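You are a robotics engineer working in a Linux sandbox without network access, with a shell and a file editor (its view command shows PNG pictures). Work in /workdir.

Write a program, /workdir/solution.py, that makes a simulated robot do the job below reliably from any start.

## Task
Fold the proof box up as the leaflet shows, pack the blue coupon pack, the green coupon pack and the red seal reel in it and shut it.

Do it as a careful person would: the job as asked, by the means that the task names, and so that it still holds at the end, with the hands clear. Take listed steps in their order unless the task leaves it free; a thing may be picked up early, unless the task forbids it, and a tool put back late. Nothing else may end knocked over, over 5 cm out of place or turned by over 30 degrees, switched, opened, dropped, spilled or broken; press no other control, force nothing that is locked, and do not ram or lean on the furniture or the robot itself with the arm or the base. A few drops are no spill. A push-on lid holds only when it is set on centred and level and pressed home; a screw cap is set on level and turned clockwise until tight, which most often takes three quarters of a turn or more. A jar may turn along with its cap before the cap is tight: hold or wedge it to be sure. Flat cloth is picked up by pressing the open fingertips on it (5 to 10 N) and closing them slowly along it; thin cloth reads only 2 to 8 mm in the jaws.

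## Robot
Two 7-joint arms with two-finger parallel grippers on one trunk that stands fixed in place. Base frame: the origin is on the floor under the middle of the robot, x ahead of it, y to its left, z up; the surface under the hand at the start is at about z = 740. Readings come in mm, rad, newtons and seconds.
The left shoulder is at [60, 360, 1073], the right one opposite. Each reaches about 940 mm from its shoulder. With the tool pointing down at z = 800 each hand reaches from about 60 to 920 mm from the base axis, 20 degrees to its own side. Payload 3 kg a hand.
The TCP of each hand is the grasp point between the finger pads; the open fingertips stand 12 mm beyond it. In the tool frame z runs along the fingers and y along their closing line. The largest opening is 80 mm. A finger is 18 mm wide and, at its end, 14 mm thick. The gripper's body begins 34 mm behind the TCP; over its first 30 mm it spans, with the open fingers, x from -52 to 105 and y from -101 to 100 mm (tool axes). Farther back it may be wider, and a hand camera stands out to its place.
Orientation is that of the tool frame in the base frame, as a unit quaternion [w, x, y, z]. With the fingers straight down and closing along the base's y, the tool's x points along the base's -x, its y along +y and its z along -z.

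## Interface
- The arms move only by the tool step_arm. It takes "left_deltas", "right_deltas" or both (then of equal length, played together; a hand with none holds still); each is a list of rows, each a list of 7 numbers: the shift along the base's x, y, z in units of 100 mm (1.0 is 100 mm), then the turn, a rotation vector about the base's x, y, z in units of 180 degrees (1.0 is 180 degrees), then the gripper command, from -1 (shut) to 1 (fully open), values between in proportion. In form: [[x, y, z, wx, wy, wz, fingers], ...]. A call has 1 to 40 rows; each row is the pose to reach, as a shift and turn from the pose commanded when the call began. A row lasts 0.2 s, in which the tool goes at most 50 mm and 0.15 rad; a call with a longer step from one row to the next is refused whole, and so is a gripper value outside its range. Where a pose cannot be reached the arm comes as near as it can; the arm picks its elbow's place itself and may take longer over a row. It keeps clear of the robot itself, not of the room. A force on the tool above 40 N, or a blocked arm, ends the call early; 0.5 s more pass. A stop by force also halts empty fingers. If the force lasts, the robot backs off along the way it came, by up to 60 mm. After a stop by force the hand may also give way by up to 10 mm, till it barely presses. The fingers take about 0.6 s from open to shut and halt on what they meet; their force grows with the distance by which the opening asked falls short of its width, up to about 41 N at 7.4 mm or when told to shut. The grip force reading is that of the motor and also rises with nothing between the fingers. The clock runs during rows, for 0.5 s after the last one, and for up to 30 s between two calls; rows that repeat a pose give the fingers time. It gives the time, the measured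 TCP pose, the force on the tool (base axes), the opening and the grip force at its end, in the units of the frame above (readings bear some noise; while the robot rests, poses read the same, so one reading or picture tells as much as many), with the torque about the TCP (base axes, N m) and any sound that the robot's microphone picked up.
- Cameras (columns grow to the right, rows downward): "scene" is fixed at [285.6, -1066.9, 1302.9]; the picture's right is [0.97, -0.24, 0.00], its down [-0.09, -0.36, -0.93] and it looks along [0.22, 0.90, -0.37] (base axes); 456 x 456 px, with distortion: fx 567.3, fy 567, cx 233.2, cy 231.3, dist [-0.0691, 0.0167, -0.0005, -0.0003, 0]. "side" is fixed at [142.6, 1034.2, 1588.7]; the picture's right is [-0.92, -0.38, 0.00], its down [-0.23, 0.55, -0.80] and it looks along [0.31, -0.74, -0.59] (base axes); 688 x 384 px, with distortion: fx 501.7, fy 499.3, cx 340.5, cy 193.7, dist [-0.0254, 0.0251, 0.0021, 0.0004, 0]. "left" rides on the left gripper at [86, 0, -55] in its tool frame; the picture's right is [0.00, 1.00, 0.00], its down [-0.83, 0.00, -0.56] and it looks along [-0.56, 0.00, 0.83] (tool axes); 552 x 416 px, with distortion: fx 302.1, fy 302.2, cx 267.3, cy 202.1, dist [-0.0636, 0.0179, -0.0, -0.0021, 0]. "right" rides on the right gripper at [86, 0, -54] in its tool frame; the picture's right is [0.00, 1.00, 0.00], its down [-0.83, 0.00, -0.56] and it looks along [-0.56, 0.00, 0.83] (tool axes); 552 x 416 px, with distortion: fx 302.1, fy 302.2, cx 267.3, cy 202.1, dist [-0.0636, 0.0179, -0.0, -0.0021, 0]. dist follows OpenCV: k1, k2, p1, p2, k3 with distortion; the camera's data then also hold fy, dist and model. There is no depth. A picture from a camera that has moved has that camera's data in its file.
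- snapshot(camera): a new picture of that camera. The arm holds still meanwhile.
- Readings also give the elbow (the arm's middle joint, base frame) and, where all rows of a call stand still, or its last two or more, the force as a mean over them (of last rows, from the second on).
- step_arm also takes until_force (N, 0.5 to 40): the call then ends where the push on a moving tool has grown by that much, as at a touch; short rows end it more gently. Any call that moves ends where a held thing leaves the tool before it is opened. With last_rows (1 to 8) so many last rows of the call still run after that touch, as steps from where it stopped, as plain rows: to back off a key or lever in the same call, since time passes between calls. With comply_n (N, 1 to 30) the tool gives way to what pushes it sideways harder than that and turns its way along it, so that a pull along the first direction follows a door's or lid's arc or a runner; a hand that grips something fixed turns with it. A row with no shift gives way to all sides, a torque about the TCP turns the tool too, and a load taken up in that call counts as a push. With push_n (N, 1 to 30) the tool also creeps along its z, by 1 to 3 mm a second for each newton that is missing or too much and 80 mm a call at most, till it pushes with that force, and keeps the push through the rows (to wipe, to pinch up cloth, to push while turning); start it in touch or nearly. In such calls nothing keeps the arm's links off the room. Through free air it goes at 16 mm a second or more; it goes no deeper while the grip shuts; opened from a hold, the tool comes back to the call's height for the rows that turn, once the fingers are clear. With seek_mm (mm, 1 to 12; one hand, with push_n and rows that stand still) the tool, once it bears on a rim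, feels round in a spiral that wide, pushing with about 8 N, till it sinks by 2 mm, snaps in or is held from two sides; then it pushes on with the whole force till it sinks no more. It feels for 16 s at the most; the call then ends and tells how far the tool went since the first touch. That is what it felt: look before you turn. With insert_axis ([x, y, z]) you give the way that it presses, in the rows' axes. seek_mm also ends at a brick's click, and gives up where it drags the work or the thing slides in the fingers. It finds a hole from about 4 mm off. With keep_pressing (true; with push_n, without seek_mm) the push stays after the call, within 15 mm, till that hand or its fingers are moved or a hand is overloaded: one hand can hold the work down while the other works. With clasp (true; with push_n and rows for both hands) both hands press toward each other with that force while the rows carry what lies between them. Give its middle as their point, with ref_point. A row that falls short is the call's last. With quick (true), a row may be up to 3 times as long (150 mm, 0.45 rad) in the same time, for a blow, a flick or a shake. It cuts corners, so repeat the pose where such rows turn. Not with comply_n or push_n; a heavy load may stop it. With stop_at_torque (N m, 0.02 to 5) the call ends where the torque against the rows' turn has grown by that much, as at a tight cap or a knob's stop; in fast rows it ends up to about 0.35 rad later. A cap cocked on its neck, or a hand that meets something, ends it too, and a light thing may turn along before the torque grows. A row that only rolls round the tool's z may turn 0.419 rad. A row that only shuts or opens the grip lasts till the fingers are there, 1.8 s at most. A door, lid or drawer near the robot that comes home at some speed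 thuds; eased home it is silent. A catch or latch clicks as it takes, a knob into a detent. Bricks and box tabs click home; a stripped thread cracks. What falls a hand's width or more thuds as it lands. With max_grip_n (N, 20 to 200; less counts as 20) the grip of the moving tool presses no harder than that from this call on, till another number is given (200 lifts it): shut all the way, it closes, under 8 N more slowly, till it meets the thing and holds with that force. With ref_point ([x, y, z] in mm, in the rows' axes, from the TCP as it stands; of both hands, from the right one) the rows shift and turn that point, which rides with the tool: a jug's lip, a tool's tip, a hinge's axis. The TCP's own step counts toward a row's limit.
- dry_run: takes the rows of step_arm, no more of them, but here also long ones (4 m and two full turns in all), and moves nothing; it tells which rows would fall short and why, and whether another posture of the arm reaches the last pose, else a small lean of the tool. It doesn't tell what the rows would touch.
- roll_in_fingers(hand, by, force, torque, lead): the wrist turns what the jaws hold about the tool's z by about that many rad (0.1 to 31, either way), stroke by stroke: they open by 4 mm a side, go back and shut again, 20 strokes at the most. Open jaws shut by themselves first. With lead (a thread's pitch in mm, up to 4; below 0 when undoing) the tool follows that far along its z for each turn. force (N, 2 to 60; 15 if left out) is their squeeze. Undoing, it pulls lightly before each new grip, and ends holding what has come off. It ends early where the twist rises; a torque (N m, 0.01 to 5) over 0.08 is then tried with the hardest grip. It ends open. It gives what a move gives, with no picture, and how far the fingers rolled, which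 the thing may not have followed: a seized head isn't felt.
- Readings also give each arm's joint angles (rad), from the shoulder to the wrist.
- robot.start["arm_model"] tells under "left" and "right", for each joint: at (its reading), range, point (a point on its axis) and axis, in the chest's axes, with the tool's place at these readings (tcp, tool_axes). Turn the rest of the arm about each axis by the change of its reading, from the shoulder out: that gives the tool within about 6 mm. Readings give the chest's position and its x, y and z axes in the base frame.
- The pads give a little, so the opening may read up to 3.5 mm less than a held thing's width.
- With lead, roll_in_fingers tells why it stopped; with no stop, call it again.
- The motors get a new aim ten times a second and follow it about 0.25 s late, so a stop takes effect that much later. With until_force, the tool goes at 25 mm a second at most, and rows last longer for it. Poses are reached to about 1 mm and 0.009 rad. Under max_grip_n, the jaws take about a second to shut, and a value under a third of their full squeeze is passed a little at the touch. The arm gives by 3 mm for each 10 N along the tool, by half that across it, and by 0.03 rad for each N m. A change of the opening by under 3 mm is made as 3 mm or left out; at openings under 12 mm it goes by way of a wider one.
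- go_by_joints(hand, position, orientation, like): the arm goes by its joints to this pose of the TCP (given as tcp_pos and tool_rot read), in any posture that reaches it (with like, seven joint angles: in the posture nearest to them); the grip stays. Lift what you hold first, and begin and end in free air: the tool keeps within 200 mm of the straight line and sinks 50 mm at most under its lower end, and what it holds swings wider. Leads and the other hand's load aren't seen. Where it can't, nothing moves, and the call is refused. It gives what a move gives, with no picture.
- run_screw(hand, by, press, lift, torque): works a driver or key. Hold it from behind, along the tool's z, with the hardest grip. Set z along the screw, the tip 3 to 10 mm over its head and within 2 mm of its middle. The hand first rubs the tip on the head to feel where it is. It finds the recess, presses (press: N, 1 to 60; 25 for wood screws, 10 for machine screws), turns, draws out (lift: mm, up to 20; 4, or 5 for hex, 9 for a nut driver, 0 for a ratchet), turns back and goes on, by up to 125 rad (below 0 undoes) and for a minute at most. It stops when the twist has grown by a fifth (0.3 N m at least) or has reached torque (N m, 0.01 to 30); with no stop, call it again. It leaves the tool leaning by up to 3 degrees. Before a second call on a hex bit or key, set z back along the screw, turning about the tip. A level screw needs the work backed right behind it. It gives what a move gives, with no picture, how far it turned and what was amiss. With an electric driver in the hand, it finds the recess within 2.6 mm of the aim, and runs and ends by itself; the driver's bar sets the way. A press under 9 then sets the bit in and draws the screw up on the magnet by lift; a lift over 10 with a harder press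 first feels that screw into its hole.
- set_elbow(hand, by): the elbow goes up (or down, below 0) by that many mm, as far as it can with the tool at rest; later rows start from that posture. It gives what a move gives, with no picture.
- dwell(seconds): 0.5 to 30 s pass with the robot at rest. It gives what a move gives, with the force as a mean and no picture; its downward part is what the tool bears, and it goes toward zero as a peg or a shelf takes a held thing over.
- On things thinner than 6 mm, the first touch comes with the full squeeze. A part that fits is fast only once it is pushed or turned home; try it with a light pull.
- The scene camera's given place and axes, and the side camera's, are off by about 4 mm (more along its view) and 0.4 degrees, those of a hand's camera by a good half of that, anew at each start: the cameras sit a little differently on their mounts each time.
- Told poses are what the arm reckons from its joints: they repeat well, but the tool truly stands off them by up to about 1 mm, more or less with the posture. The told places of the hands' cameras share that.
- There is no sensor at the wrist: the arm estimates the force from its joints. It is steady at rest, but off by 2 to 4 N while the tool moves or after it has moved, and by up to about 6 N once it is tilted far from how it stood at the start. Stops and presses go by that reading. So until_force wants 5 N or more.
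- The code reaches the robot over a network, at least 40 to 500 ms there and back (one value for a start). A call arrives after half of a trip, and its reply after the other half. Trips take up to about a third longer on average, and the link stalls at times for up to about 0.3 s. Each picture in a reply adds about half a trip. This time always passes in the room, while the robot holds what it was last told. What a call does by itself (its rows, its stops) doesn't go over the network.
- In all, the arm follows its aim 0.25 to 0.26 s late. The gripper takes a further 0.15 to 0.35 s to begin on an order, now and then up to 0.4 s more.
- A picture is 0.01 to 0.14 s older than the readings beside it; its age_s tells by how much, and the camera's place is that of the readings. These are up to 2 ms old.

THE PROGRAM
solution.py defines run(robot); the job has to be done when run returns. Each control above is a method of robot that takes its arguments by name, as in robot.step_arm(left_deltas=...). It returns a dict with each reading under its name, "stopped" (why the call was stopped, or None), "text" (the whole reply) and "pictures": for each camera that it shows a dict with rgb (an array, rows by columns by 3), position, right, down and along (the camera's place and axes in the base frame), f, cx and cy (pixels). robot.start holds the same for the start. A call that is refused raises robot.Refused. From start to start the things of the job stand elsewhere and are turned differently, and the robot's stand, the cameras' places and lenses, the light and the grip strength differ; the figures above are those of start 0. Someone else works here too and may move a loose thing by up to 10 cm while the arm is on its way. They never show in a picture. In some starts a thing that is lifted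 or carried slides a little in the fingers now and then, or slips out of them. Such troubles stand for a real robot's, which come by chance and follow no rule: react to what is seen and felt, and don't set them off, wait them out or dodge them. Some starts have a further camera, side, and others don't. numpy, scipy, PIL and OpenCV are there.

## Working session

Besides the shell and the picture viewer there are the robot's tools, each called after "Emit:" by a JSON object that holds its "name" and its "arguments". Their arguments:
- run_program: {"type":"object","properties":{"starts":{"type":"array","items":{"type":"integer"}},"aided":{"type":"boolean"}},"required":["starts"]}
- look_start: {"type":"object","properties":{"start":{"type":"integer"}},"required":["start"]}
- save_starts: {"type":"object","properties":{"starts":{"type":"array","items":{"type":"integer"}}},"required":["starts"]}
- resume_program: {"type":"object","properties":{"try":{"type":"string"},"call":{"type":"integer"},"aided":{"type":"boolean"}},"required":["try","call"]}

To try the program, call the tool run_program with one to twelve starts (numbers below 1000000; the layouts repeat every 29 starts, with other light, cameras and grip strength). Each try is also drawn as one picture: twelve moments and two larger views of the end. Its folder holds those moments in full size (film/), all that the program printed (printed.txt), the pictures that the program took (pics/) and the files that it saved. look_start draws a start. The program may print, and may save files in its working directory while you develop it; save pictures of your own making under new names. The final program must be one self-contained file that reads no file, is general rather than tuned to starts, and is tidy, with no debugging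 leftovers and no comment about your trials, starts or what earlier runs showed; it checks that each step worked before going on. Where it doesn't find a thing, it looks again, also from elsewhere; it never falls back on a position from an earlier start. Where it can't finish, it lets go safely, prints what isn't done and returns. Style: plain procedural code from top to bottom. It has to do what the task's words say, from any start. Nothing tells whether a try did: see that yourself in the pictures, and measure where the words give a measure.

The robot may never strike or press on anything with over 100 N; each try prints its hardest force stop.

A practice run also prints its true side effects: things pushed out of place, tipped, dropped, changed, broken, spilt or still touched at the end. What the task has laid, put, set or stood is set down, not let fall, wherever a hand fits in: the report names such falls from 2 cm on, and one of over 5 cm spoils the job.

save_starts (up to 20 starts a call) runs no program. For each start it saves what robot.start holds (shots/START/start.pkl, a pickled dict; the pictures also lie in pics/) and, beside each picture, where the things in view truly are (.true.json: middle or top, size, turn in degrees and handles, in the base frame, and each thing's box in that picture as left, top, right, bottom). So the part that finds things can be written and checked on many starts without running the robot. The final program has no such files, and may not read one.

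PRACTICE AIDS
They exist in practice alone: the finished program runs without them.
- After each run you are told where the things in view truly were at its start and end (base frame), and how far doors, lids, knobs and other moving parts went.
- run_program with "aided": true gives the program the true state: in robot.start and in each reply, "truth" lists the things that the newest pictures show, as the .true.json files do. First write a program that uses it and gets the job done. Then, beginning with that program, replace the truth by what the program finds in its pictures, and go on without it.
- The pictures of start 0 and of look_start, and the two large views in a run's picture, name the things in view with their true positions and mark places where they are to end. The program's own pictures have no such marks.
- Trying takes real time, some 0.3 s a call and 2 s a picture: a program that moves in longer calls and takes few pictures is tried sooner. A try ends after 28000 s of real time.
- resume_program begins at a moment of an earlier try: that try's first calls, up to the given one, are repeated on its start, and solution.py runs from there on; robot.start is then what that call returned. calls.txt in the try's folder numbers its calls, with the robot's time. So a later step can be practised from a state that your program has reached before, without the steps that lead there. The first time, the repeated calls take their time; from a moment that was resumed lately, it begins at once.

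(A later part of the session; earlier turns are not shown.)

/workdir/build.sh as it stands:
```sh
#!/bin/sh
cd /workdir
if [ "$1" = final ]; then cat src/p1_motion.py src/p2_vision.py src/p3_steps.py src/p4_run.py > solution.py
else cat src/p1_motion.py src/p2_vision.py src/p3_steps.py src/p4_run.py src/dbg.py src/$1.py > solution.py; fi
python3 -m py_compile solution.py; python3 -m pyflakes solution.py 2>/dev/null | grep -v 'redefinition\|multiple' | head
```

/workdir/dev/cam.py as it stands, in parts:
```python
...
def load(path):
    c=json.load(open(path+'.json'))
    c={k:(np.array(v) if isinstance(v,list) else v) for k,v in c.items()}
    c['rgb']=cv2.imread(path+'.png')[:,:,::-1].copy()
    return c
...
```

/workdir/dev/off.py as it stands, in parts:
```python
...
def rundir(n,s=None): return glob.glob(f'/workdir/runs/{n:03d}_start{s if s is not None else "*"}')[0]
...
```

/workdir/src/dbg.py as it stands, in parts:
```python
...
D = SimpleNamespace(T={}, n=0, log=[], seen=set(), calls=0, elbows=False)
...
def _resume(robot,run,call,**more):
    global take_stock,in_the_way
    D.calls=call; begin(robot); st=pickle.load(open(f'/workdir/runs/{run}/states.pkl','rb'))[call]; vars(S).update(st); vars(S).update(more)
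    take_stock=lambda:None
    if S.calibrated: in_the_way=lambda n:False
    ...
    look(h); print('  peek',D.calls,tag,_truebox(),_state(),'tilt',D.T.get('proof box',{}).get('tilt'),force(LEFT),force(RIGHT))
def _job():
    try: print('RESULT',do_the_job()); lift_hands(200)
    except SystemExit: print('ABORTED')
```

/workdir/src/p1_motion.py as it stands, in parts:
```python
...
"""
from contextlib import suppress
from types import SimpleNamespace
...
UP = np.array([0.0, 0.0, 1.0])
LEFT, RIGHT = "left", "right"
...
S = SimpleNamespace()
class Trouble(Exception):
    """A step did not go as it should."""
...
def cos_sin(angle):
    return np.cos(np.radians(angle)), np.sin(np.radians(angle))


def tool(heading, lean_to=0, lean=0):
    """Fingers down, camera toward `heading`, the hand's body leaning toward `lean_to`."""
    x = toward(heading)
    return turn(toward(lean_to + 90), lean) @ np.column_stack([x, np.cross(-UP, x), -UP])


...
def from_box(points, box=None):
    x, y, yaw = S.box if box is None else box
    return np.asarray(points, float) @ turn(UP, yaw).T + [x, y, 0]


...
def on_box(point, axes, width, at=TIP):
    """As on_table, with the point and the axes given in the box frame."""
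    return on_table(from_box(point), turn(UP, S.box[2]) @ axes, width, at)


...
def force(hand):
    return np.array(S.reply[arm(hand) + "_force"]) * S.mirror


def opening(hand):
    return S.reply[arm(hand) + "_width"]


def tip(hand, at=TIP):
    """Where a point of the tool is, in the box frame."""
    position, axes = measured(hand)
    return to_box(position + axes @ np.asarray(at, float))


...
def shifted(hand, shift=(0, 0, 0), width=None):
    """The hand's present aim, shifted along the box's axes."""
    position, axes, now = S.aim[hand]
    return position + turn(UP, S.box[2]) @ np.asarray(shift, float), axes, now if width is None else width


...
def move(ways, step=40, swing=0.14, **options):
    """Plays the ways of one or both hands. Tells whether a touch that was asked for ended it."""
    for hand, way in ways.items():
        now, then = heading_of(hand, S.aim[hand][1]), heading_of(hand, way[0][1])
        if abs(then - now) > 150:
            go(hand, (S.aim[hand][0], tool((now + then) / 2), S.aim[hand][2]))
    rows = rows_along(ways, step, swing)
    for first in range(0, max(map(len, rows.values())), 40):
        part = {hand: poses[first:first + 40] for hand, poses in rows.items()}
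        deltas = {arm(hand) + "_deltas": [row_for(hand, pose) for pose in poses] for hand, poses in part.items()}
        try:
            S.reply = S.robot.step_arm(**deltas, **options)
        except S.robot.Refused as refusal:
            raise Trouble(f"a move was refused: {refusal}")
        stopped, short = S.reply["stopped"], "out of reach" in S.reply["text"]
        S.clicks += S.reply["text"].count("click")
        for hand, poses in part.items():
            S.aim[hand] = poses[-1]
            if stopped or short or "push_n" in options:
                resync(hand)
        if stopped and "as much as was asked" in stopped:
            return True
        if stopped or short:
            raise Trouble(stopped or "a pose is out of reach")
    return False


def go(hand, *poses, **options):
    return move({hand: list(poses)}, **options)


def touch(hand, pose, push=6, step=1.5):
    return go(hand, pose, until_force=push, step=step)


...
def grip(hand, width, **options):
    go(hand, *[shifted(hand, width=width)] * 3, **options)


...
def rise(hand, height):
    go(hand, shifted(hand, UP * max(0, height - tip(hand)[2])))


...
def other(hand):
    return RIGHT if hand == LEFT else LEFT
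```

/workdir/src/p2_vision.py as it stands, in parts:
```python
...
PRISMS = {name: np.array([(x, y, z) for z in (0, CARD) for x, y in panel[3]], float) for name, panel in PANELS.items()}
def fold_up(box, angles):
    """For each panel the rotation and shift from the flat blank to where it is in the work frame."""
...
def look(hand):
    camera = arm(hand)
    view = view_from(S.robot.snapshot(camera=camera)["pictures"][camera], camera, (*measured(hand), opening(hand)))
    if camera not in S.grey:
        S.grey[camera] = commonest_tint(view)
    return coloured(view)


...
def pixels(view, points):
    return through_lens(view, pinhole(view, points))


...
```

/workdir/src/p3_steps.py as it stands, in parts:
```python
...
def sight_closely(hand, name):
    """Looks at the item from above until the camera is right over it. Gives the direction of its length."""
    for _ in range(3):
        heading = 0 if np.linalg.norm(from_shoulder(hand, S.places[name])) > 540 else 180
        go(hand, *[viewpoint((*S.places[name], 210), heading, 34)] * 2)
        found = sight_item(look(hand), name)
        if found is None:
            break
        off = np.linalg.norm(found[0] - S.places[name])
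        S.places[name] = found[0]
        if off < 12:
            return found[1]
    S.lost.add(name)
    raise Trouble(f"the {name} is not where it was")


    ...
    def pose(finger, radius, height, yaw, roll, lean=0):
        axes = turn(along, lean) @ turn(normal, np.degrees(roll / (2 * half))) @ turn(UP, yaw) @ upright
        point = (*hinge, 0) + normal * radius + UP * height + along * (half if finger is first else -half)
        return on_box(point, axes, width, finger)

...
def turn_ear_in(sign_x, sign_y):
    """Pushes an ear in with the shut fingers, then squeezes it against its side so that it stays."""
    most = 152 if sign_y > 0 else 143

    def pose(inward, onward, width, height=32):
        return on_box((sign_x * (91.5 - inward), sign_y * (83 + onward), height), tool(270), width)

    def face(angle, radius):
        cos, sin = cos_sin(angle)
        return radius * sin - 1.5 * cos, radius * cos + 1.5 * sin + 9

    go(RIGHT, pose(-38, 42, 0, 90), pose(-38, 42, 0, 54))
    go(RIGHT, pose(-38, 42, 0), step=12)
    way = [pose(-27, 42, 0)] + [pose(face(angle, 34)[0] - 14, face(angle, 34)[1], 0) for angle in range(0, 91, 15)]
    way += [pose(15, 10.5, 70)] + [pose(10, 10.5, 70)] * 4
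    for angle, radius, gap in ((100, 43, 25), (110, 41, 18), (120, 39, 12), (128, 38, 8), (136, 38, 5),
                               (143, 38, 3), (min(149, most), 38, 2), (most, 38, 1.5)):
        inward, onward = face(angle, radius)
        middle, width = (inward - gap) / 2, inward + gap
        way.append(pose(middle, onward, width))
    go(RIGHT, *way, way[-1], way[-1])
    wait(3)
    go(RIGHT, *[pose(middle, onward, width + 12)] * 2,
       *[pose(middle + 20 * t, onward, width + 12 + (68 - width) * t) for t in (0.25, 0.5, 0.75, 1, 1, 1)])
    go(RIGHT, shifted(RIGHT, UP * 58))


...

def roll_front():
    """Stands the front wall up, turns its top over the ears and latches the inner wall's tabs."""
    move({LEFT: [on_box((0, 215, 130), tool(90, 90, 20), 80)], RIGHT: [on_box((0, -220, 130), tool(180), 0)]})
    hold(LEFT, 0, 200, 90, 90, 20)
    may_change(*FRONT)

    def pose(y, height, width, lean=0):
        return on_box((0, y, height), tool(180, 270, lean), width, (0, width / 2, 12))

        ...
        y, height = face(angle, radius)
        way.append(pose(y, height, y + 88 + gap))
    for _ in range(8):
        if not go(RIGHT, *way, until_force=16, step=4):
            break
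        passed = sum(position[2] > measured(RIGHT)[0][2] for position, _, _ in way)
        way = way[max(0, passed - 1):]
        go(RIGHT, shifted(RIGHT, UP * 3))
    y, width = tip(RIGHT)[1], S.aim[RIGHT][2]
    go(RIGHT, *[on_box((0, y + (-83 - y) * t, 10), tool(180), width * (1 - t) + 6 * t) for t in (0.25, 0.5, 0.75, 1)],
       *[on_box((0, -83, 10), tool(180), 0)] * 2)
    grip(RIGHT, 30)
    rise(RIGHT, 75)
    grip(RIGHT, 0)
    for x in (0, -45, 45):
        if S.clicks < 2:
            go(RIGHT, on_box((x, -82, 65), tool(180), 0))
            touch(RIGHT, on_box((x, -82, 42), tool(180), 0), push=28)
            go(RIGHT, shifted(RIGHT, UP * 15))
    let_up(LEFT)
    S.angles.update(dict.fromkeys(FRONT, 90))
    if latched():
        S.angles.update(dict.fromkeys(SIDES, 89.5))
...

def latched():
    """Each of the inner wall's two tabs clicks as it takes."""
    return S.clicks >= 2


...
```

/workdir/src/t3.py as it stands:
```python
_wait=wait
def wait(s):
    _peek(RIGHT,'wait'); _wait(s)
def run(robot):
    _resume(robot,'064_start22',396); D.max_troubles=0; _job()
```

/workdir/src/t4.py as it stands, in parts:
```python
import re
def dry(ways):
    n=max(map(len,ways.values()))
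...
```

```bash
cd /workdir && head -24 runs/066_start10/printed.txt | cut -c1-250; head -12 runs/066_start27/printed.txt | cut -c1-200; sed -n 218,246p runs/066_start27/calls.txt | tr '\n' ';'; python3 dev/m.py 3 0.8 66_10:c211 66_27:c245,c246,c216,c217; ls runs/066_start27/pics | tr '\n' ' '; ls runs/066_start10/pics | grep scene
```

```text
#21 take_stock/take_stock: [ 544.6 -119.9   -8.8] err [-2.2  1.6 -0.2] |  | TRUE 
stock: goal [ 508. -114.    0.] edge 348.0 {'blue': [454.0, -398.0], 'gree': [598.0, -389.0], 'red ': [530.0, 313.0]}
  #24 sight blue [ 451.7 -399.8] -78 err (array([-2.3,  0.2]), 750, -2)
  #39 sight gree [ 600.9 -392.5] 18 err (array([-1.1,  0.5]), 750, -2)
  #45 [65] persist/park/set_down stopped in row 2 (left hand): the held thing left the tool; the commanded pose is now the measured o ('l', [601.0, 392.0, 788.0], [0.8, -1.2, -0.5])
park green coupon pack: stopped in row 2 (left hand): the held thing left the tool; the commanded pose is now the measured one
  TROUBLE 45 [('park', 784), ('set_down', 722), ('go', 172), ('move', 167)]
#53 persist: [ 544.6 -120.    -8.7] err [-2.2  1.5 -0.2] |  | TRUE 
  #66 sight gree [ 599.  -391.7] 17 err (array([-2. ,  0.3]), 750, -1)
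#88 slide_box: [ 518.7 -114.5   -4.4] err [-2.3  1.5 -0.2] |  | TRUE 
#99 slide_box: [ 514.9 -113.4   -2.7] err [-1.9  1.9 -0.1] |  | TRUE 
#112 calibrate_cameras: [ 516.9 -114.2   -2.8] err [ 0.1  1.1 -0.3] |  | TRUE 
  #142 go_by_joints right 
#144 fold_side/fold_lengthwise: [ 519.  -114.1   -2.9] err [ 0.2  0.6 -0.3] | ns=86 | TRUE rbe=-10 rfe=-10 rs=85
#155 slide_box: [ 509.4 -113.6   -0.8] err [-0.   0.8 -0.3] | ns=86 | TRUE 
#184 fold_side/fold_lengthwise: [ 509.4 -115.    -0.9] err [ 0.1  0.7 -0.3] | ns=86 fs=87 | TRUE lbe=-12 lfe=-12 ls=86
  #210 [366] persist/fold_ears/turn_ear_in stopped in row 20 (right hand): the force on the tool passed its limit at 40 N (the readings are fro ('l', [427.0, 188.0, 784.0], [-0.2, -2.0, 1.7])
fold ears: stopped in row 20 (right hand): the force on the tool passed its limit at 40 N (the readings are from after the stop); the commanded pose is now the measured one
  TROUBLE 210 [('fold_ears', 988), ('turn_ear_in', 968), ('go', 172), ('move', 167)]
  #218 go_by_joints left 
#233 persist: [522.5 -73.6  -1.6] err [ 0.3  0.6 -0.3] | ns=85 fs=87 | TRUE lbe=89 lfe=83 rbe=88 rfe=49
#244 slide_box: [ 511.7 -108.4   -0.2] err [ 0.5  0.8 -0.3] | ns=86 fs=87 | TRUE 
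#260 fold_ears: [ 513.9 -108.1    0. ] err [ 0.5  0.5 -0.3] | ns=87 fs=87 | TRUE rfe=81 rs=86
#287 raise_front: [ 513.7 -107.7   -0.3] err [ 0.2  0.6 -0.2] | fw=17 ns=86 fs=87 | TRUE fw=15 wt=7
#12 take_stock/take_stock: [611.7 -24.3  49.9] err [-2.1  2.1 -0.2] |  | TRUE 
stock: goal [ 560. -114.    0.] edge 400.0 {'blue': [734.0, 327.0], 'gree': [518.0, 462.0], 'red ': [594.0, -352.0]}
  #15 sight red  [ 595.3 -353. ] 0 err (array([-2.7,  1. ]), 751, 84)
#51 slide_box: [ 598.2 -108.4   13.4] err [-1.9  2.1 -0.2] |  | TRUE 
#62 slide_box: [ 584.4 -113.5    6.2] err [-2.1  2.3 -0.3] |  | TRUE 
#73 slide_box: [ 572.1 -114.6    2.9] err [-1.9  2.2 -0.2] |  | TRUE 
#84 slide_box: [ 565.2 -114.4    1.1] err [-2.   2.3 -0.3] |  | TRUE 
#97 calibrate_cameras: [ 566.4 -115.1    1.3] err [-0.8  1.6 -0. ] |  | TRUE 
#128 fold_side/fold_lengthwise: [ 568.3 -114.9    1.2] err [-0.9  1.4 -0. ] | ns=85 | TRUE lbe=-6 lfe=-6 ls=84
#156 fold_side/fold_lengthwise: [ 568.  -116.3    1.1] err [-0.6  1.2  0.1] | ns=85 fs=88 | TRUE rbe=-13 rfe=-13 rs=87
#190 fold_ears: [ 567.7 -116.5    1. ] err [-0.9  1.2  0.1] | ns=85 fs=89 | TRUE lbe=89 lfe=84 rbe=87 rfe=84
#217 raise_front: [ 567.8 -117.     0.6] err [-1.   0.9 -0.1] | fw=12 ns=86 fs=88 | TRUE fw=14 wt=7
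218 367.8 s step_arm;219 369.2 s step_arm;220 370.3 s step_arm;221 372.4 s step_arm;222 373.7 s step_arm;223 375.4 s step_arm;224 376.6 s step_arm;225 379.6 s step_arm;226 382.1 s step_arm;227 384.1 s step_arm;228 387.8 s step_arm;229 390.4 s step_arm;230 393.5 s step_arm;231 395.3 s step_arm;232 397.7 s step_arm;233 398.7 s step_arm;234 402.7 s step_arm;235 403.6 s step_arm;236 404.7 s step_arm;237 408.5 s step_arm;238 409.4 s step_arm;239 410.7 s step_arm;240 414.6 s step_arm;241 415.6 s step_arm;242 417.1 s step_arm;243 418.4 s step_arm;244 421.7 s step_arm;245 422.0 s snapshot;246 422.3 s snapshot;000_left.json 000_left.png 000_right.json 000_right.png 000_scene.json 000_scene.png 000_side.json 000_side.png 002_left.json 002_left.png 003_right.json 003_right.png 005_left.json 005_left.png 007_right.json 007_right.png 009_left.json 009_left.png 010_right.json 010_right.png 013_left.json 013_left.png 014_right.json 014_right.png 018_right.json 018_right.png 020_right.json 020_right.png 046_left.json 046_left.png 047_right.json 047_right.png 050_left.json 050_left.png 051_right.json 051_right.png 054_left.json 054_left.png 055_right.json 055_right.png 057_left.json 057_left.png 058_right.json 058_right.png 061_left.json 061_left.png 062_right.json 062_right.png 074_left.json 074_left.png 075_right.json 075_right.png 088_left.json 088_left.png 089_right.json 089_right.png 102_left.json 102_left.png 103_right.json 103_right.png 105_left.json 105_left.png 106_right.json 106_right.png 109_left.json 109_left.png 110_right.json 110_right.png 112_left.json 112_left.png 113_right.json 113_right.png 117_left.json 117_left.png 118_right.json 118_right.png 154_left.json 154_left.png 155_right.json 155_right.png 185_left.json 185_left.png 186_right.json 186_right.png 224_left.json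 224_left.png 225_right.json 225_right.png 254_left.json 254_left.png 255_right.json 255_right.png 285_left.json 285_left.png 286_right.json 286_right.png 317_left.json 317_left.png 318_right.json 318_right.png 348_left.json 348_left.png 349_right.json 349_right.png 000_scene.json
000_scene.png
057_scene.json
057_scene.png
250_scene.json
250_scene.pngTraceback (most recent call last):
  File "/workdir/dev/m.py", line 23, in <module>
    H=max(i.shape[0] for i in ims); Wd=max(i.shape[1] for i in ims)
ValueError: max() iterable argument is empty
```

```bash
cd /workdir && cat > dev/scene.py <<'E'
# usage: scene.py RUN START picname statecall [zoom]: scene picture with the model at that state's pose drawn in
exec(open('/workdir/dev/off.py').read())
d=rundir(int(sys.argv[1]),sys.argv[2]); st=pickle.load(open(d+'/states.pkl','rb'))[int(sys.argv[4])]; vars(S).update(st)
j=json.load(open(f'{d}/pics/{sys.argv[3]}.json')); im=cv2.imread(f'{d}/pics/{sys.argv[3]}.png')
v=SimpleNamespace(camera='scene',position=(np.array(j['position'])-UP*740)*S.mirror,axes=np.array([j['right'],j['down'],j['along']])*S.mirror,focal=np.array([j['f'],j.get('fy',j['f'])]),centre=np.array([j['cx'],j['cy']]),lens=j.get('dist',[0]*5)); S.mount['scene']=np.zeros(6)
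sc=5; c=pixels(v,from_box([[0,60,30]]))[0]; im=cv2.resize(np.clip(im*min(2,125/np.median(im)),0,255).astype(np.uint8),None,fx=sc,fy=sc,interpolation=cv2.INTER_CUBIC)
for n,(R,t) in fold_up(S.box,S.angles).items():
    P=PRISMS[n][len(PRISMS[n])//2:]@R.T+t
    cv2.polylines(im,[np.int32((pixels(v,P)+.5)*sc)],True,(255,255,0),1,cv2.LINE_AA)
x,y=np.int32(c*sc); cv2.imwrite('/workdir/dev/a.png',im[max(0,y-450):y+300,max(0,x-550):x+550])
E
python3 dev/scene.py 66 10 250_scene 184
```

```text
(no output)
```

View /workdir/dev/a.png

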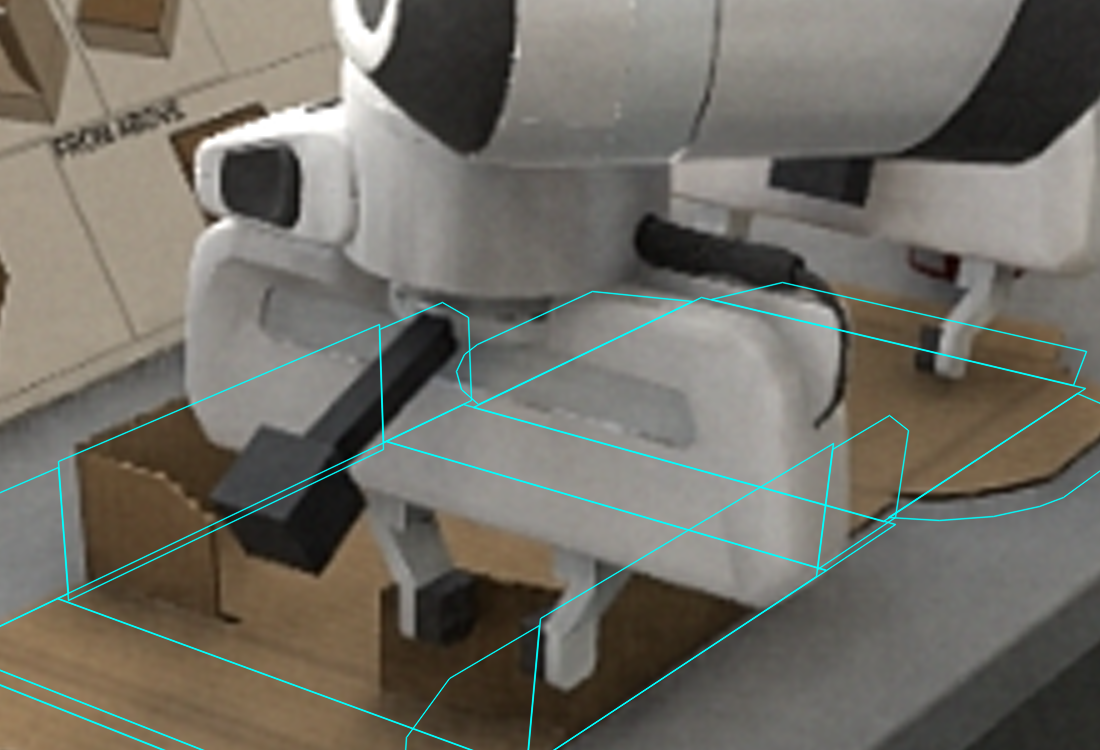

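```bash
cd /workdir
python3 - <<'E'
p='src/p3_steps.py'; s=open(p).read()
a=s.index('    def pose(inward, onward, width, height=32):'); b=s.index('    for angle, radius, gap in ((100, 43, 25)')
s=s[:a]+'''    def pose(inward, onward, width, height=32):
        lean = np.clip(-inward / 2, 0, 15) if sign_x < 0 else 0
        return on_box((sign_x * (91.5 - inward), sign_y * (83 + onward), height), tool(270, 0, lean), width)

    def face(angle, radius):
        cos, sin = cos_sin(angle)
        return radius * sin - 1.5 * cos, radius * cos + 1.5 * sin + 9

    go(RIGHT, pose(-38, 42, 0, 90), pose(-38, 42, 0, 54))
    go(RIGHT, pose(-38, 42, 0), step=12)
    way = [pose(-27, 42, 0)] + [pose(face(angle, 34)[0] - 14, face(angle, 34)[1], 0) for angle in range(0, 91, 15)]
    go(RIGHT, *way, pose(10, 11.5, 0))
    grip(RIGHT, 70)
    way = []
'''+s[b:]
s=s.replace('''    go(RIGHT, *[pose(middle, onward, width + 12)] * 2,
       *[pose(middle + 20 * t, onward, width + 12 + (68 - width) * t) for t in (0.25, 0.5, 0.75, 1, 1, 1)])''','''    go(RIGHT, *[pose(middle, onward, width + 12)] * 2,
       *[pose(middle + 20 * t, onward, width + 12 + (68 - width) * t) for t in (0.25, 0.5, 0.75, 1, 1, 1)])''')
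open(p,'w').write(s)
p='src/dbg.py'; s=open(p).read()
s=s.replace("def _job():","""def _fine(h,tag=''):
    look(h); T=D.T; print('  fine',D.calls,tag,' '.join('%s=%.1f'%(''.join(x[0] for x in k.split()),t['now']) for k,t in sorted(T.items()) if 'now' in t and k in D.seen and abs(t['now'])>3),'| tip',tip(other(h)),'w',opening(other(h)),force(other(h)),'clicks',S.clicks)
def _job():""")
open(p,'w').write(s)
E
python3 - <<'E'
s=open('/workdir/src/p3_steps.py').read()
a=s.index('def roll_front():'); b=s.index('def latched')
f=s[a:b]
f=f.replace("    y, width = tip(RIGHT)[1], S.aim[RIGHT][2]\n","    y, width = tip(RIGHT)[1], S.aim[RIGHT][2]\n    _fine(LEFT,'squeezed')\n")
i=f.index("    grip(RIGHT, 30)")
f=f[:i]+'''    _fine(LEFT,'shut')
    grip(RIGHT, 0, max_grip_n=20); _fine(LEFT,'light')
    for z in (8,6,4,2,0,-2):
        go(RIGHT, on_box((0,-83,z),tool(180),0), step=1); _fine(LEFT,f'z{z}')
        if S.clicks>=2 or force(RIGHT)[2]>30: break
    go(RIGHT, on_box((0,-83,7),tool(180),0), step=2)
    grip(RIGHT, 30, max_grip_n=200); _fine(LEFT,'open')
    rise(RIGHT, 75); _fine(LEFT,'up')
'''
open('/workdir/src/t3.py','w').write(f+'''
def run(robot):
    _resume(robot,'066_start27',217); roll_front()
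''')
E
./build.sh t3
```

```text
(no output)
```

Emit:
{"name": "resume_program", "arguments": {"try": "runs/066_start27", "call": 217, "aided": true}}

```text
start 27: the program ran to its end; ended at 405 s after 33 calls; force stops 0; side effects: proof box inner is still touched; proof box lid is still touched; picture: runs/067_start27/film.png
truly, at the start (base frame, mm): proof box middle [614.0, -26.0, 741.0], turned 50.0 degrees; blue coupon pack middle [736.0, 325.0, 750.0], turned -136.0 degrees; proof box inside top [612.0, -25.0, 743.0], turned 50.0 degrees; green coupon pack middle [519.0, 465.0, 750.0], turned 172.0 degrees; red seal reel middle [598.0, -354.0, 751.0], turned 96.0 degrees; proof box left side middle [539.0, -115.0, 741.0], turned to 0.0 degrees (shut 90.0, open 0.0); proof box left front ear middle [626.0, -187.0, 741.0], turned to -0.0 degrees (shut 90.0, open 0.0); proof box left back ear middle [455.0, -44.0, 741.0], turned to 0.0 degrees (shut 90.0, open 0.0); proof box front wall middle [699.0, -98.0, 741.0], turned to -0.0 degrees (shut 90.0, open 0.0); proof box wall top middle [720.0, -115.0, 741.0], turned to -0.0 degrees (shut 90.0, open 0.0); proof box inner wall middle [740.0, -133.0, 741.0], turned to 0.0 degrees (shut 90.0, open 0.0); proof box right lid wing middle [513.0, 195.0, 741.0], turned to 0.0 degrees (shut 90.0, open 0.0); proof box back wall middle [529.0, 45.0, 741.0], turned to -0.0 degrees (shut 90.0, open 0.0); proof box right back ear middle [603.0, 133.0, 741.0], turned to 0.0 degrees (shut 90.0, open 0.0); proof box right side middle [688.0, 62.0, 741.0], turned to 0.0 degrees (shut 90.0, open 0.0); proof box right front ear middle [774.0, -10.0, 741.0], turned to -0.0 degrees (shut 90.0, open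 0.0)
truly, at the end (base frame, mm): proof box middle [569.0, -116.0, 783.0], turned 0.0 degrees; proof box inside top [569.0, -114.0, 784.0], turned 0.0 degrees; green coupon pack middle [519.0, 465.0, 750.0], turned 172.0 degrees; red seal reel middle [599.0, -400.0, 751.0], turned 96.0 degrees; proof box front wall middle [569.0, -191.0, 833.0], turned to 89.1 degrees (shut 90.0, open 0.0); proof box inner wall middle [569.0, -181.0, 833.0], turned to 98.2 degrees (shut 90.0, open 0.0); proof box lid middle [568.0, 93.0, 741.0], turned to 16.3 degrees (shut 90.0, open 0.0); proof box wall top middle [569.0, -180.0, 856.0], turned to 73.4 degrees (shut 90.0, open 0.0); proof box left front ear middle [506.0, -188.0, 833.0], turned to 89.6 degrees (shut 90.0, open 0.0); proof box right front ear middle [632.0, -187.0, 833.0], turned to 89.5 degrees (shut 90.0, open 0.0); proof box back wall middle [568.0, -11.0, 748.0], turned to 2.4 degrees (shut 90.0, open 0.0); proof box left lid wing middle [462.0, 96.0, 742.0], turned to 0.3 degrees (shut 90.0, open 0.0); proof box right lid wing middle [674.0, 97.0, 742.0], turned to 0.2 degrees (shut 90.0, open 0.0); proof box lid flap middle [568.0, 194.0, 742.0], turned to 0.2 degrees (shut 90.0, open 0.0); proof box right back ear middle [633.0, -28.0, 779.0], turned to 86.8 degrees (shut 90.0, open 0.0); proof box left back ear middle [503.0, -29.0, 779.0], turned to 89.0 degrees (shut 90.0, open 0.0)
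truly, parts that move: proof box left side turns from 90 (shut) to 0 (open) degrees: 0 at the start, 0 to 142.3 on the way, 88.2 at the end; proof box left front ear turns from 90 (shut) to 0 (open) degrees: -0 at the start, -17.4 to 142.7 on the way, 89.6 at the end; proof box left back ear turns from 90 (shut) to 0 (open) degrees: 0 at the start, -17.3 to 154.9 on the way, 89 at the end; proof box front wall turns from 90 (shut) to 0 (open) degrees: -0 at the start, -0 to 91.2 on the way, 89.1 at the end; proof box wall top turns from 90 (shut) to 0 (open) degrees: -0 at the start, -0 to 97.4 on the way, 73.4 at the end; proof box inner wall turns from 90 (shut) to 0 (open) degrees: 0 at the start, 0 to 104.8 on the way, 98.2 at the end; proof box right lid wing turns from 90 (shut) to 0 (open) degrees: 0 at the start, 0 to 0.2 on the way, 0.2 at the end; proof box back wall turns from 90 (shut) to 0 (open) degrees: -0 at the start, -0.4 to 2.5 on the way, 2.4 at the end
  fine 229 squeezed fw=88.6 iw=55.8 lfe=89.5 ls=90.0 rfe=89.5 rs=90.0 wt=97.4 | tip [  0.3 -75.3  14.7] w 28.2 [-2.1  1.3  4.5] clicks 0
  fine 231 shut fw=88.9 iw=87.0 lfe=89.6 ls=88.6 rfe=89.5 wt=80.0 | tip [  0.2 -79.5  13.8] w 17.7 [-5.1  4.7  9. ] clicks 0
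  fine 233 light fw=88.8 iw=89.0 lfe=89.5 ls=88.5 rfe=89.5 wt=78.9 | tip [  0.2 -79.8  13.8] w 17.2 [-4.9  4.5  8.6] clicks 0
  fine 235 z8 fw=88.8 iw=89.6 lfe=89.5 ls=88.5 rfe=89.5 wt=78.5 | tip [  0.3 -79.9  13.8] w 17.0 [-6.5  4.2 13.5] clicks 0
  fine 237 z6 fw=88.8 iw=90.1 lfe=89.5 ls=88.4 rfe=89.5 wt=78.1 | tip [  0.3 -80.   13.8] w 16.8 [-8.4  3.5 18.3] clicks 0
  fine 239 z4 fw=88.8 iw=90.7 lfe=89.5 ls=88.4 rfe=89.5 wt=77.8 | tip [  0.4 -80.   13.5] w 16.8 [-9.3  3.1 21.8] clicks 0
  fine 241 z2 fw=89.0 iw=91.6 lfe=89.6 ls=88.4 rfe=89.5 wt=77.1 | tip [  0.7 -79.7  12.6] w 17.0 [-8.4  1.8 23.5] clicks 0
  fine 243 z0 fw=89.2 iw=92.7 lfe=89.8 ls=88.4 rfe=89.6 wt=76.2 | tip [  1.3 -79.8  10.4] w 17.0 [-8.4  1.9 22.9] clicks 0
  fine 245 z-2 fw=89.1 iw=93.5 lfe=89.6 ls=88.4 rfe=89.5 wt=75.9 | tip [  1.9 -79.8   9.3] w 16.8 [-7.7  3.7 22.5] clicks 0
  fine 248 open fw=88.6 iw=93.6 lfe=89.5 ls=88.2 rfe=89.5 wt=72.4 | tip [  0.1 -83.1   7.4] w 30.4 [-3.4  3.5 -0.1] clicks 0
  fine 250 up fw=89.0 iw=97.9 lfe=89.6 l=16.3 rbe=86.8 rfe=89.5 wt=73.5 | tip [ -1.7 -78.1  71.8] w 32.6 [ 0.1 13.7 -7.5] clicks 0
```

```bash
cd /workdir && python3 - <<'E'
p='/workdir/src/p3_steps.py'
s=open(p).read()
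a=s.index("    y, width = tip(RIGHT)[1], S.aim[RIGHT][2]"); b=s.index("    rise(RIGHT, 75)")
s=s[:a]+'''    go(RIGHT, pose(-57, 12, 33), pose(-57, 8.5, 33), pose(-57, 8.5, 33), step=2)
    for _ in range(3):
        go(RIGHT, *[pose(width - 90, 8.5, width) for width in (28, 28, 23, 23, 18, 18, 13, 13) if width < opening(RIGHT) + 6])
        go(RIGHT, on_box((0, -83, 8.5), tool(180), 13))
        grip(RIGHT, 0)
        if opening(RIGHT) < 11:
            go(RIGHT, shifted(RIGHT, -UP * 3), step=1.5)
            break
    grip(RIGHT, 80)
'''+s[b:]
open(p,'w').write(s)
a=s.index('def roll_front():'); b=s.index('def latched')
f=s[a:b]
f=f.replace("    for _ in range(3):\n        go(RIGHT, *[pose(width","    _fine(LEFT,'low')\n    for _ in range(3):\n        go(RIGHT, *[pose(width")
f=f.replace("        grip(RIGHT, 0)\n","        _fine(LEFT,'13'); grip(RIGHT, 0); _fine(LEFT,'shut')\n")
f=f.replace("    grip(RIGHT, 80)\n","    _fine(LEFT,'down'); grip(RIGHT, 80); _fine(LEFT,'open')\n")
open('/workdir/src/t3.py','w').write(f+'''
def run(robot):
    _resume(robot,'066_start27',217); roll_front()
''')
E
./build.sh t3
```

```text
(no output)
```

Emit:
{"name": "resume_program", "arguments": {"try": "runs/066_start27", "call": 217, "aided": true}}

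```text
start 27: the program crashed; ended at 392 s after 14 calls; force stops 0; side effects: proof box lid is still touched; picture: runs/068_start27/film.png
truly, at the start (base frame, mm): proof box middle [614.0, -26.0, 741.0], turned 50.0 degrees; blue coupon pack middle [736.0, 325.0, 750.0], turned -136.0 degrees; proof box inside top [612.0, -25.0, 743.0], turned 50.0 degrees; green coupon pack middle [519.0, 465.0, 750.0], turned 172.0 degrees; red seal reel middle [598.0, -354.0, 751.0], turned 96.0 degrees; proof box left side middle [539.0, -115.0, 741.0], turned to 0.0 degrees (shut 90.0, open 0.0); proof box left front ear middle [626.0, -187.0, 741.0], turned to -0.0 degrees (shut 90.0, open 0.0); proof box left back ear middle [455.0, -44.0, 741.0], turned to 0.0 degrees (shut 90.0, open 0.0); proof box front wall middle [699.0, -98.0, 741.0], turned to -0.0 degrees (shut 90.0, open 0.0); proof box wall top middle [720.0, -115.0, 741.0], turned to -0.0 degrees (shut 90.0, open 0.0); proof box inner wall middle [740.0, -133.0, 741.0], turned to 0.0 degrees (shut 90.0, open 0.0); proof box right lid wing middle [513.0, 195.0, 741.0], turned to 0.0 degrees (shut 90.0, open 0.0); proof box back wall middle [529.0, 45.0, 741.0], turned to -0.0 degrees (shut 90.0, open 0.0); proof box right back ear middle [603.0, 133.0, 741.0], turned to 0.0 degrees (shut 90.0, open 0.0); proof box right side middle [688.0, 62.0, 741.0], turned to 0.0 degrees (shut 90.0, open 0.0); proof box right front ear middle [774.0, -10.0, 741.0], turned to -0.0 degrees (shut 90.0, open 0.0)
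truly, at the end (base frame, mm): proof box middle [570.0, -119.0, 742.0], turned 1.0 degrees; proof box inside top [569.0, -117.0, 743.0], turned 1.0 degrees; green coupon pack middle [519.0, 465.0, 750.0], turned 172.0 degrees; red seal reel middle [599.0, -400.0, 751.0], turned 96.0 degrees; proof box front wall middle [570.0, -206.0, 766.0], turned to 89.6 degrees (shut 90.0, open 0.0); proof box inner wall middle [570.0, -199.0, 767.0], turned to 102.5 degrees (shut 90.0, open 0.0); proof box lid middle [568.0, 97.0, 741.0], turned to 0.8 degrees (shut 90.0, open 0.0); proof box wall top middle [570.0, -202.0, 790.0], turned to 76.4 degrees (shut 90.0, open 0.0); proof box left front ear middle [507.0, -203.0, 766.0], turned to 89.6 degrees (shut 90.0, open 0.0); proof box right front ear middle [633.0, -202.0, 766.0], turned to 89.6 degrees (shut 90.0, open 0.0); proof box back wall middle [569.0, -8.0, 742.0], turned to -1.0 degrees (shut 90.0, open 0.0); proof box left lid wing middle [462.0, 100.0, 742.0], turned to 0.2 degrees (shut 90.0, open 0.0); proof box right lid wing middle [673.0, 102.0, 742.0], turned to 0.1 degrees (shut 90.0, open 0.0); proof box lid flap middle [567.0, 198.0, 742.0], turned to 0.2 degrees (shut 90.0, open 0.0); proof box left side middle [477.0, -120.0, 766.0], turned to 88.5 degrees (shut 90.0, open 0.0); proof box right side middle [661.0, -118.0, 766.0], turned to 89.5 degrees (shut 90.0, open 0.0)
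truly, parts that move: proof box left side turns from 90 (shut) to 0 (open) degrees: 0 at the start, 0 to 90 on the way, 88.5 at the end; proof box left front ear turns from 90 (shut) to 0 (open) degrees: -0 at the start, -0 to 98.7 on the way, 89.6 at the end; proof box left back ear turns from 90 (shut) to 0 (open) degrees: 0 at the start, 0 to 89.2 on the way, 89.2 at the end; proof box front wall turns from 90 (shut) to 0 (open) degrees: -0 at the start, -0 to 91.2 on the way, 89.6 at the end; proof box wall top turns from 90 (shut) to 0 (open) degrees: -0 at the start, -0 to 97.3 on the way, 76.4 at the end; proof box inner wall turns from 90 (shut) to 0 (open) degrees: 0 at the start, 0 to 102.6 on the way, 102.5 at the end; proof box right lid wing turns from 90 (shut) to 0 (open) degrees: 0 at the start, 0 to 0.1 on the way, 0.1 at the end; proof box back wall turns from 90 (shut) to 0 (open) degrees: -0 at the start, -1 to -0 on the way, -1 at the end
  fine 230 low fw=88.5 iw=54.2 lfe=89.5 ls=89.9 rfe=89.5 rs=90.0 wt=96.4 | tip [  0.  -73.    9.2] w 33.3 [-3.2  2.6  2.7] clicks 0
  #231 [392] roll_front stopped in row 8 (right hand): the held thing left the tool; the commanded pose is now the measured  ('r', [568.0, -200.0, 761.0], [-1.2, 0.7, 0.7])
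Traceback (most recent call last):
  File "solution.py", line 1473, in run
    _resume(robot,'066_start27',217); roll_front()
                                      ~~~~~~~~~~^^
  File "solution.py", line 1448, in roll_front
    go(RIGHT, *[pose(width - 90, 8.5, width) for width in (28, 28, 23, 23, 18, 18, 13, 13) if width < opening(RIGHT) + 6])
    ~~^^^^^^^^^^^^^^^^^^^^^^^^^^^^^^^^^^^^^^^^^^^^^^^^^^^^^^^^^^^^^^^^^^^^^^^^^^^^^^^^^^^^^^^^^^^^^^^^^^^^^^^^^^^^^^^^^^^^
  File "solution.py", line 172, in go
    return move({hand: list(poses)}, **options)
  File "solution.py", line 167, in move
    raise Trouble(stopped or "a pose is out of reach")
<run_path>.Trouble: stopped in row 8 (right hand): the held thing left the tool; the commanded pose is now the measured one
```

```bash
cd /workdir && python3 - <<'E'
p='/workdir/src/p1_motion.py'
s=open(p).read()
a='''        if stopped or short:
            raise Trouble('''
b='''        if stopped and "left the tool" in stopped and not S.held:  # card that was squeezed has given way
            at = first + int((re.findall(r"row (\\d+)", stopped) or [len(part[hand])])[0])
            return at < len(rows[hand]) and move({hand: poses[at:] for hand, poses in rows.items()}, step, swing, **options)
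        if stopped or short:
            raise Trouble('''
assert a in s
s=s.replace(a,b).replace("from contextlib import suppress","import re\nfrom contextlib import suppress")
open(p,'w').write(s)
E
./build.sh t3
```

```text
(no output)
```

Emit:
{"name": "resume_program", "arguments": {"try": "runs/066_start27", "call": 217, "aided": true}}

```text
start 27: the program ran to its end; ended at 428 s after 38 calls; force stops 0; side effects: none; picture: runs/069_start27/film.png
truly, at the start (base frame, mm): proof box middle [614.0, -26.0, 741.0], turned 50.0 degrees; blue coupon pack middle [736.0, 325.0, 750.0], turned -136.0 degrees; proof box inside top [612.0, -25.0, 743.0], turned 50.0 degrees; green coupon pack middle [519.0, 465.0, 750.0], turned 172.0 degrees; red seal reel middle [598.0, -354.0, 751.0], turned 96.0 degrees; proof box left side middle [539.0, -115.0, 741.0], turned to 0.0 degrees (shut 90.0, open 0.0); proof box left front ear middle [626.0, -187.0, 741.0], turned to -0.0 degrees (shut 90.0, open 0.0); proof box left back ear middle [455.0, -44.0, 741.0], turned to 0.0 degrees (shut 90.0, open 0.0); proof box front wall middle [699.0, -98.0, 741.0], turned to -0.0 degrees (shut 90.0, open 0.0); proof box wall top middle [720.0, -115.0, 741.0], turned to -0.0 degrees (shut 90.0, open 0.0); proof box inner wall middle [740.0, -133.0, 741.0], turned to 0.0 degrees (shut 90.0, open 0.0); proof box right lid wing middle [513.0, 195.0, 741.0], turned to 0.0 degrees (shut 90.0, open 0.0); proof box back wall middle [529.0, 45.0, 741.0], turned to -0.0 degrees (shut 90.0, open 0.0); proof box right back ear middle [603.0, 133.0, 741.0], turned to 0.0 degrees (shut 90.0, open 0.0); proof box right side middle [688.0, 62.0, 741.0], turned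 to 0.0 degrees (shut 90.0, open 0.0); proof box right front ear middle [774.0, -10.0, 741.0], turned to -0.0 degrees (shut 90.0, open 0.0)
truly, at the end (base frame, mm): proof box middle [570.0, -118.0, 742.0], turned 1.0 degrees; blue coupon pack middle [736.0, 325.0, 750.0], turned -136.0 degrees; proof box inside top [570.0, -117.0, 743.0], turned 1.0 degrees; green coupon pack middle [519.0, 465.0, 750.0], turned 172.0 degrees; red seal reel middle [599.0, -400.0, 751.0], turned 96.0 degrees; proof box inner wall middle [571.0, -214.0, 792.0], turned to 61.6 degrees (shut 90.0, open 0.0); proof box wall top middle [571.0, -237.0, 780.0], turned to 51.3 degrees (shut 90.0, open 0.0); proof box right front ear middle [635.0, -203.0, 767.0], turned to 84.7 degrees (shut 90.0, open 0.0); proof box front wall middle [571.0, -221.0, 759.0], turned to 47.4 degrees (shut 90.0, open 0.0); proof box left front ear middle [506.0, -206.0, 768.0], turned to 84.2 degrees (shut 90.0, open 0.0); proof box right side middle [662.0, -117.0, 766.0], turned to 87.5 degrees (shut 90.0, open 0.0); proof box lid middle [567.0, 98.0, 741.0], turned to 0.0 degrees (shut 90.0, open 0.0); proof box left side middle [476.0, -120.0, 766.0], turned to 84.9 degrees (shut 90.0, open 0.0); proof box right back ear middle [634.0, -33.0, 767.0], turned to 87.0 degrees (shut 90.0, open 0.0); proof box right lid wing middle [672.0, 102.0, 742.0], turned to 0.2 degrees (shut 90.0, open 0.0); proof box left back ear middle [502.0, -36.0, 768.0], turned to 89.1 degrees (shut 90.0, open 0.0)
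truly, parts that move: proof box left side turns from 90 (shut) to 0 (open) degrees: 0 at the start, 0 to 90.4 on the way, 84.9 at the end; proof box left front ear turns from 90 (shut) to 0 (open) degrees: -0 at the start, -0 to 98.7 on the way, 84.2 at the end; proof box left back ear turns from 90 (shut) to 0 (open) degrees: 0 at the start, 0 to 89.2 on the way, 89.1 at the end; proof box front wall turns from 90 (shut) to 0 (open) degrees: -0 at the start, -0 to 91.2 on the way, 47.4 at the end; proof box wall top turns from 90 (shut) to 0 (open) degrees: -0 at the start, -0 to 97 on the way, 51.3 at the end; proof box inner wall turns from 90 (shut) to 0 (open) degrees: 0 at the start, 0 to 110.2 on the way, 61.6 at the end; proof box right lid wing turns from 90 (shut) to 0 (open) degrees: 0 at the start, 0 to 0.2 on the way, 0.2 at the end; proof box back wall turns from 90 (shut) to 0 (open) degrees: -0 at the start, -0.1 to 0.5 on the way, -0 at the end
  #228 [388] roll_front stopped in row 15 (right hand): the held thing left the tool; the commanded pose is now the measured ('r', [569.0, -192.0, 767.0], [0.8, -0.5, 1.0])
  fine 230 low fw=88.5 iw=53.7 lfe=89.5 ls=90.0 rfe=89.5 rs=90.1 wt=96.7 | tip [ -0.6 -72.9   8.4] w 33.3 [-0.7  3.5  1.8] clicks 0
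  fine 233 13 fw=89.0 iw=97.2 lfe=89.5 ls=88.7 rfe=89.6 wt=74.0 | tip [ -0.2 -80.7   8.1] w 16.2 [ 0.9  7.5 -0.5] clicks 0
  fine 235 shut fw=90.0 iw=110.2 lfe=89.6 ls=88.5 rfe=89.6 wt=69.9 | tip [ -0.2 -84.3   7.9] w 9.0 [ 0.4 -0.6  0. ] clicks 0
  fine 237 down fw=90.1 iw=109.9 lfe=89.7 ls=88.5 rfe=89.7 wt=70.2 | tip [ -0.2 -84.4   7.2] w 9.0 [-1.  -1.6  5.9] clicks 0
  fine 239 open fw=85.7 iw=61.5 lfe=89.1 ls=86.6 rfe=89.3 wt=64.2 | tip [ -0.1 -84.4   7.9] w 80.1 [0.3 0.3 1.7] clicks 0
#255 roll_front: [ 568.6 -117.9    0.6] err [-1.   0.5 -0.3] | fw=49 wt=59 iw=46 ns=86 fs=88 | TRUE fw=47 iw=62 lbe=89 lfe=84 ls=85 rbe=87 rfe=85 rs=88 wt=51
```

```bash
cd /workdir && python3 - <<'E'
p='/workdir/src/t3.py'
s=open(p).read()
a='''            go(RIGHT, shifted(RIGHT, -UP * 3), step=1.5)
'''
b='''            grip(RIGHT, 12.5); _fine(LEFT,'eased')
            touch(RIGHT, shifted(RIGHT, -UP * 14), push=25); _fine(LEFT,'pressed')
            go(RIGHT, shifted(RIGHT, UP * 4))
'''
assert a in s
open(p,'w').write(s.replace(a,b))
E
./build.sh t3
```

```text
(no output)
```

Emit:
{"name": "resume_program", "arguments": {"try": "runs/066_start27", "call": 217, "aided": true}}

```text
start 27: the program ran to its end; ended at 416 s after 33 calls; force stops 0; side effects: none; picture: runs/070_start27/film.png
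truly, at the start (base frame, mm): proof box middle [614.0, -26.0, 741.0], turned 50.0 degrees; blue coupon pack middle [736.0, 325.0, 750.0], turned -136.0 degrees; proof box inside top [612.0, -25.0, 743.0], turned 50.0 degrees; green coupon pack middle [519.0, 465.0, 750.0], turned 172.0 degrees; red seal reel middle [598.0, -354.0, 751.0], turned 96.0 degrees; proof box left side middle [539.0, -115.0, 741.0], turned to 0.0 degrees (shut 90.0, open 0.0); proof box left front ear middle [626.0, -187.0, 741.0], turned to -0.0 degrees (shut 90.0, open 0.0); proof box left back ear middle [455.0, -44.0, 741.0], turned to 0.0 degrees (shut 90.0, open 0.0); proof box front wall middle [699.0, -98.0, 741.0], turned to -0.0 degrees (shut 90.0, open 0.0); proof box wall top middle [720.0, -115.0, 741.0], turned to -0.0 degrees (shut 90.0, open 0.0); proof box inner wall middle [740.0, -133.0, 741.0], turned to 0.0 degrees (shut 90.0, open 0.0); proof box right lid wing middle [513.0, 195.0, 741.0], turned to 0.0 degrees (shut 90.0, open 0.0); proof box back wall middle [529.0, 45.0, 741.0], turned to -0.0 degrees (shut 90.0, open 0.0); proof box right back ear middle [603.0, 133.0, 741.0], turned to 0.0 degrees (shut 90.0, open 0.0); proof box right side middle [688.0, 62.0, 741.0], turned to 0.0 degrees (shut 90.0, open 0.0); proof box right front ear middle [774.0, -10.0, 741.0], turned to -0.0 degrees (shut 90.0, open 0.0)
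truly, at the end (base frame, mm): proof box middle [569.0, -118.0, 741.0], turned 1.0 degrees; blue coupon pack middle [736.0, 325.0, 750.0], turned -136.0 degrees; proof box inside top [569.0, -116.0, 743.0], turned 1.0 degrees; green coupon pack middle [519.0, 465.0, 750.0], turned 172.0 degrees; red seal reel middle [599.0, -400.0, 751.0], turned 96.0 degrees; proof box wall top middle [570.0, -202.0, 790.0], turned to 89.4 degrees (shut 90.0, open 0.0); proof box inner wall middle [570.0, -198.0, 766.0], turned to 89.8 degrees (shut 90.0, open 0.0); proof box front wall middle [570.0, -205.0, 766.0], turned to 89.4 degrees (shut 90.0, open 0.0); proof box right front ear middle [633.0, -201.0, 766.0], turned to 89.6 degrees (shut 90.0, open 0.0); proof box left front ear middle [507.0, -202.0, 766.0], turned to 89.6 degrees (shut 90.0, open 0.0); proof box right side middle [661.0, -117.0, 766.0], turned to 89.2 degrees (shut 90.0, open 0.0); proof box lid middle [567.0, 98.0, 741.0], turned to -0.0 degrees (shut 90.0, open 0.0); proof box left side middle [477.0, -119.0, 766.0], turned to 89.2 degrees (shut 90.0, open 0.0); proof box right lid wing middle [672.0, 102.0, 742.0], turned to 0.2 degrees (shut 90.0, open 0.0); proof box right back ear middle [633.0, -33.0, 766.0], turned to 87.0 degrees (shut 90.0, open 0.0); proof box lid flap middle [566.0, 199.0, 742.0], turned to 0.2 degrees (shut 90.0, open 0.0)
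truly, parts that move: proof box left side turns from 90 (shut) to 0 (open) degrees: 0 at the start, 0 to 90.1 on the way, 89.2 at the end; proof box left front ear turns from 90 (shut) to 0 (open) degrees: -0 at the start, -0 to 98.8 on the way, 89.6 at the end; proof box left back ear turns from 90 (shut) to 0 (open) degrees: 0 at the start, 0 to 89.2 on the way, 89.1 at the end; proof box front wall turns from 90 (shut) to 0 (open) degrees: -0 at the start, -0 to 91.2 on the way, 89.4 at the end; proof box wall top turns from 90 (shut) to 0 (open) degrees: -0 at the start, -0 to 97.2 on the way, 89.4 at the end; proof box inner wall turns from 90 (shut) to 0 (open) degrees: 0 at the start, 0 to 102 on the way, 89.8 at the end; proof box right lid wing turns from 90 (shut) to 0 (open) degrees: 0 at the start, 0 to 0.2 on the way, 0.2 at the end; proof box back wall turns from 90 (shut) to 0 (open) degrees: -0 at the start, -0.8 to 0.1 on the way, -0 at the end
  fine 230 low fw=88.5 iw=54.0 lfe=89.5 ls=90.0 rfe=89.5 rs=90.0 wt=96.5 | tip [ -0.1 -72.9   9.7] w 33.0 [-2.7  2.4  2.2] clicks 0
  #231 [393] roll_front stopped in row 8 (right hand): the held thing left the tool; the commanded pose is now the measured  ('r', [568.0, -202.0, 761.0], [-2.6, 0.5, -0.7])
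  fine 233 13 fw=89.5 iw=101.1 lfe=89.6 ls=88.6 rfe=89.6 wt=77.8 | tip [  0.2 -83.1   8.6] w 13.3 [-2.4 -0.5  0.1] clicks 0
  fine 235 shut fw=89.7 iw=101.1 lfe=89.6 ls=88.8 rfe=89.6 wt=79.3 | tip [  1.3 -84.1   8.8] w 9.2 [-1.3 -3.7  2. ] clicks 0
  fine 237 eased fw=89.5 iw=99.4 lfe=89.6 ls=88.8 rfe=89.6 wt=79.6 | tip [  0.9 -84.1   9.2] w 12.2 [-2.  -0.6  0.5] clicks 0
  #238 [401] roll_front stopped in row 10 (right hand): the force on the tool changed by as much as was asked; the commanded heard: click, click ('r', [569.0, -200.0, 757.0], [-4.6, -3.8, 4.6])
  fine 239 pressed fw=89.4 iw=89.8 lfe=89.6 ls=89.2 rfe=89.6 wt=89.4 | tip [  0.6 -82.8   4.8] w 12.6 [-4.6 -3.8  4.6] clicks 2
  fine 241 down fw=89.4 iw=89.8 lfe=89.6 ls=89.2 rfe=89.6 wt=89.4 | tip [  0.  -83.1   8.2] w 12.2 [-2.2 -1.1 -1.7] clicks 2
  fine 243 open fw=89.4 iw=89.8 lfe=89.6 ls=89.2 rfe=89.6 wt=89.4 | tip [  0.3 -83.4   8. ] w 80.1 [-2.3  0.7 -0.5] clicks 2
#250 roll_front: [ 568.3 -116.9    0.6] err [-1.   1.3 -0. ] |  | TRUE fw=89 iw=90 lfe=90 ls=89 rbe=87 rfe=90 rs=89 wt=89
```

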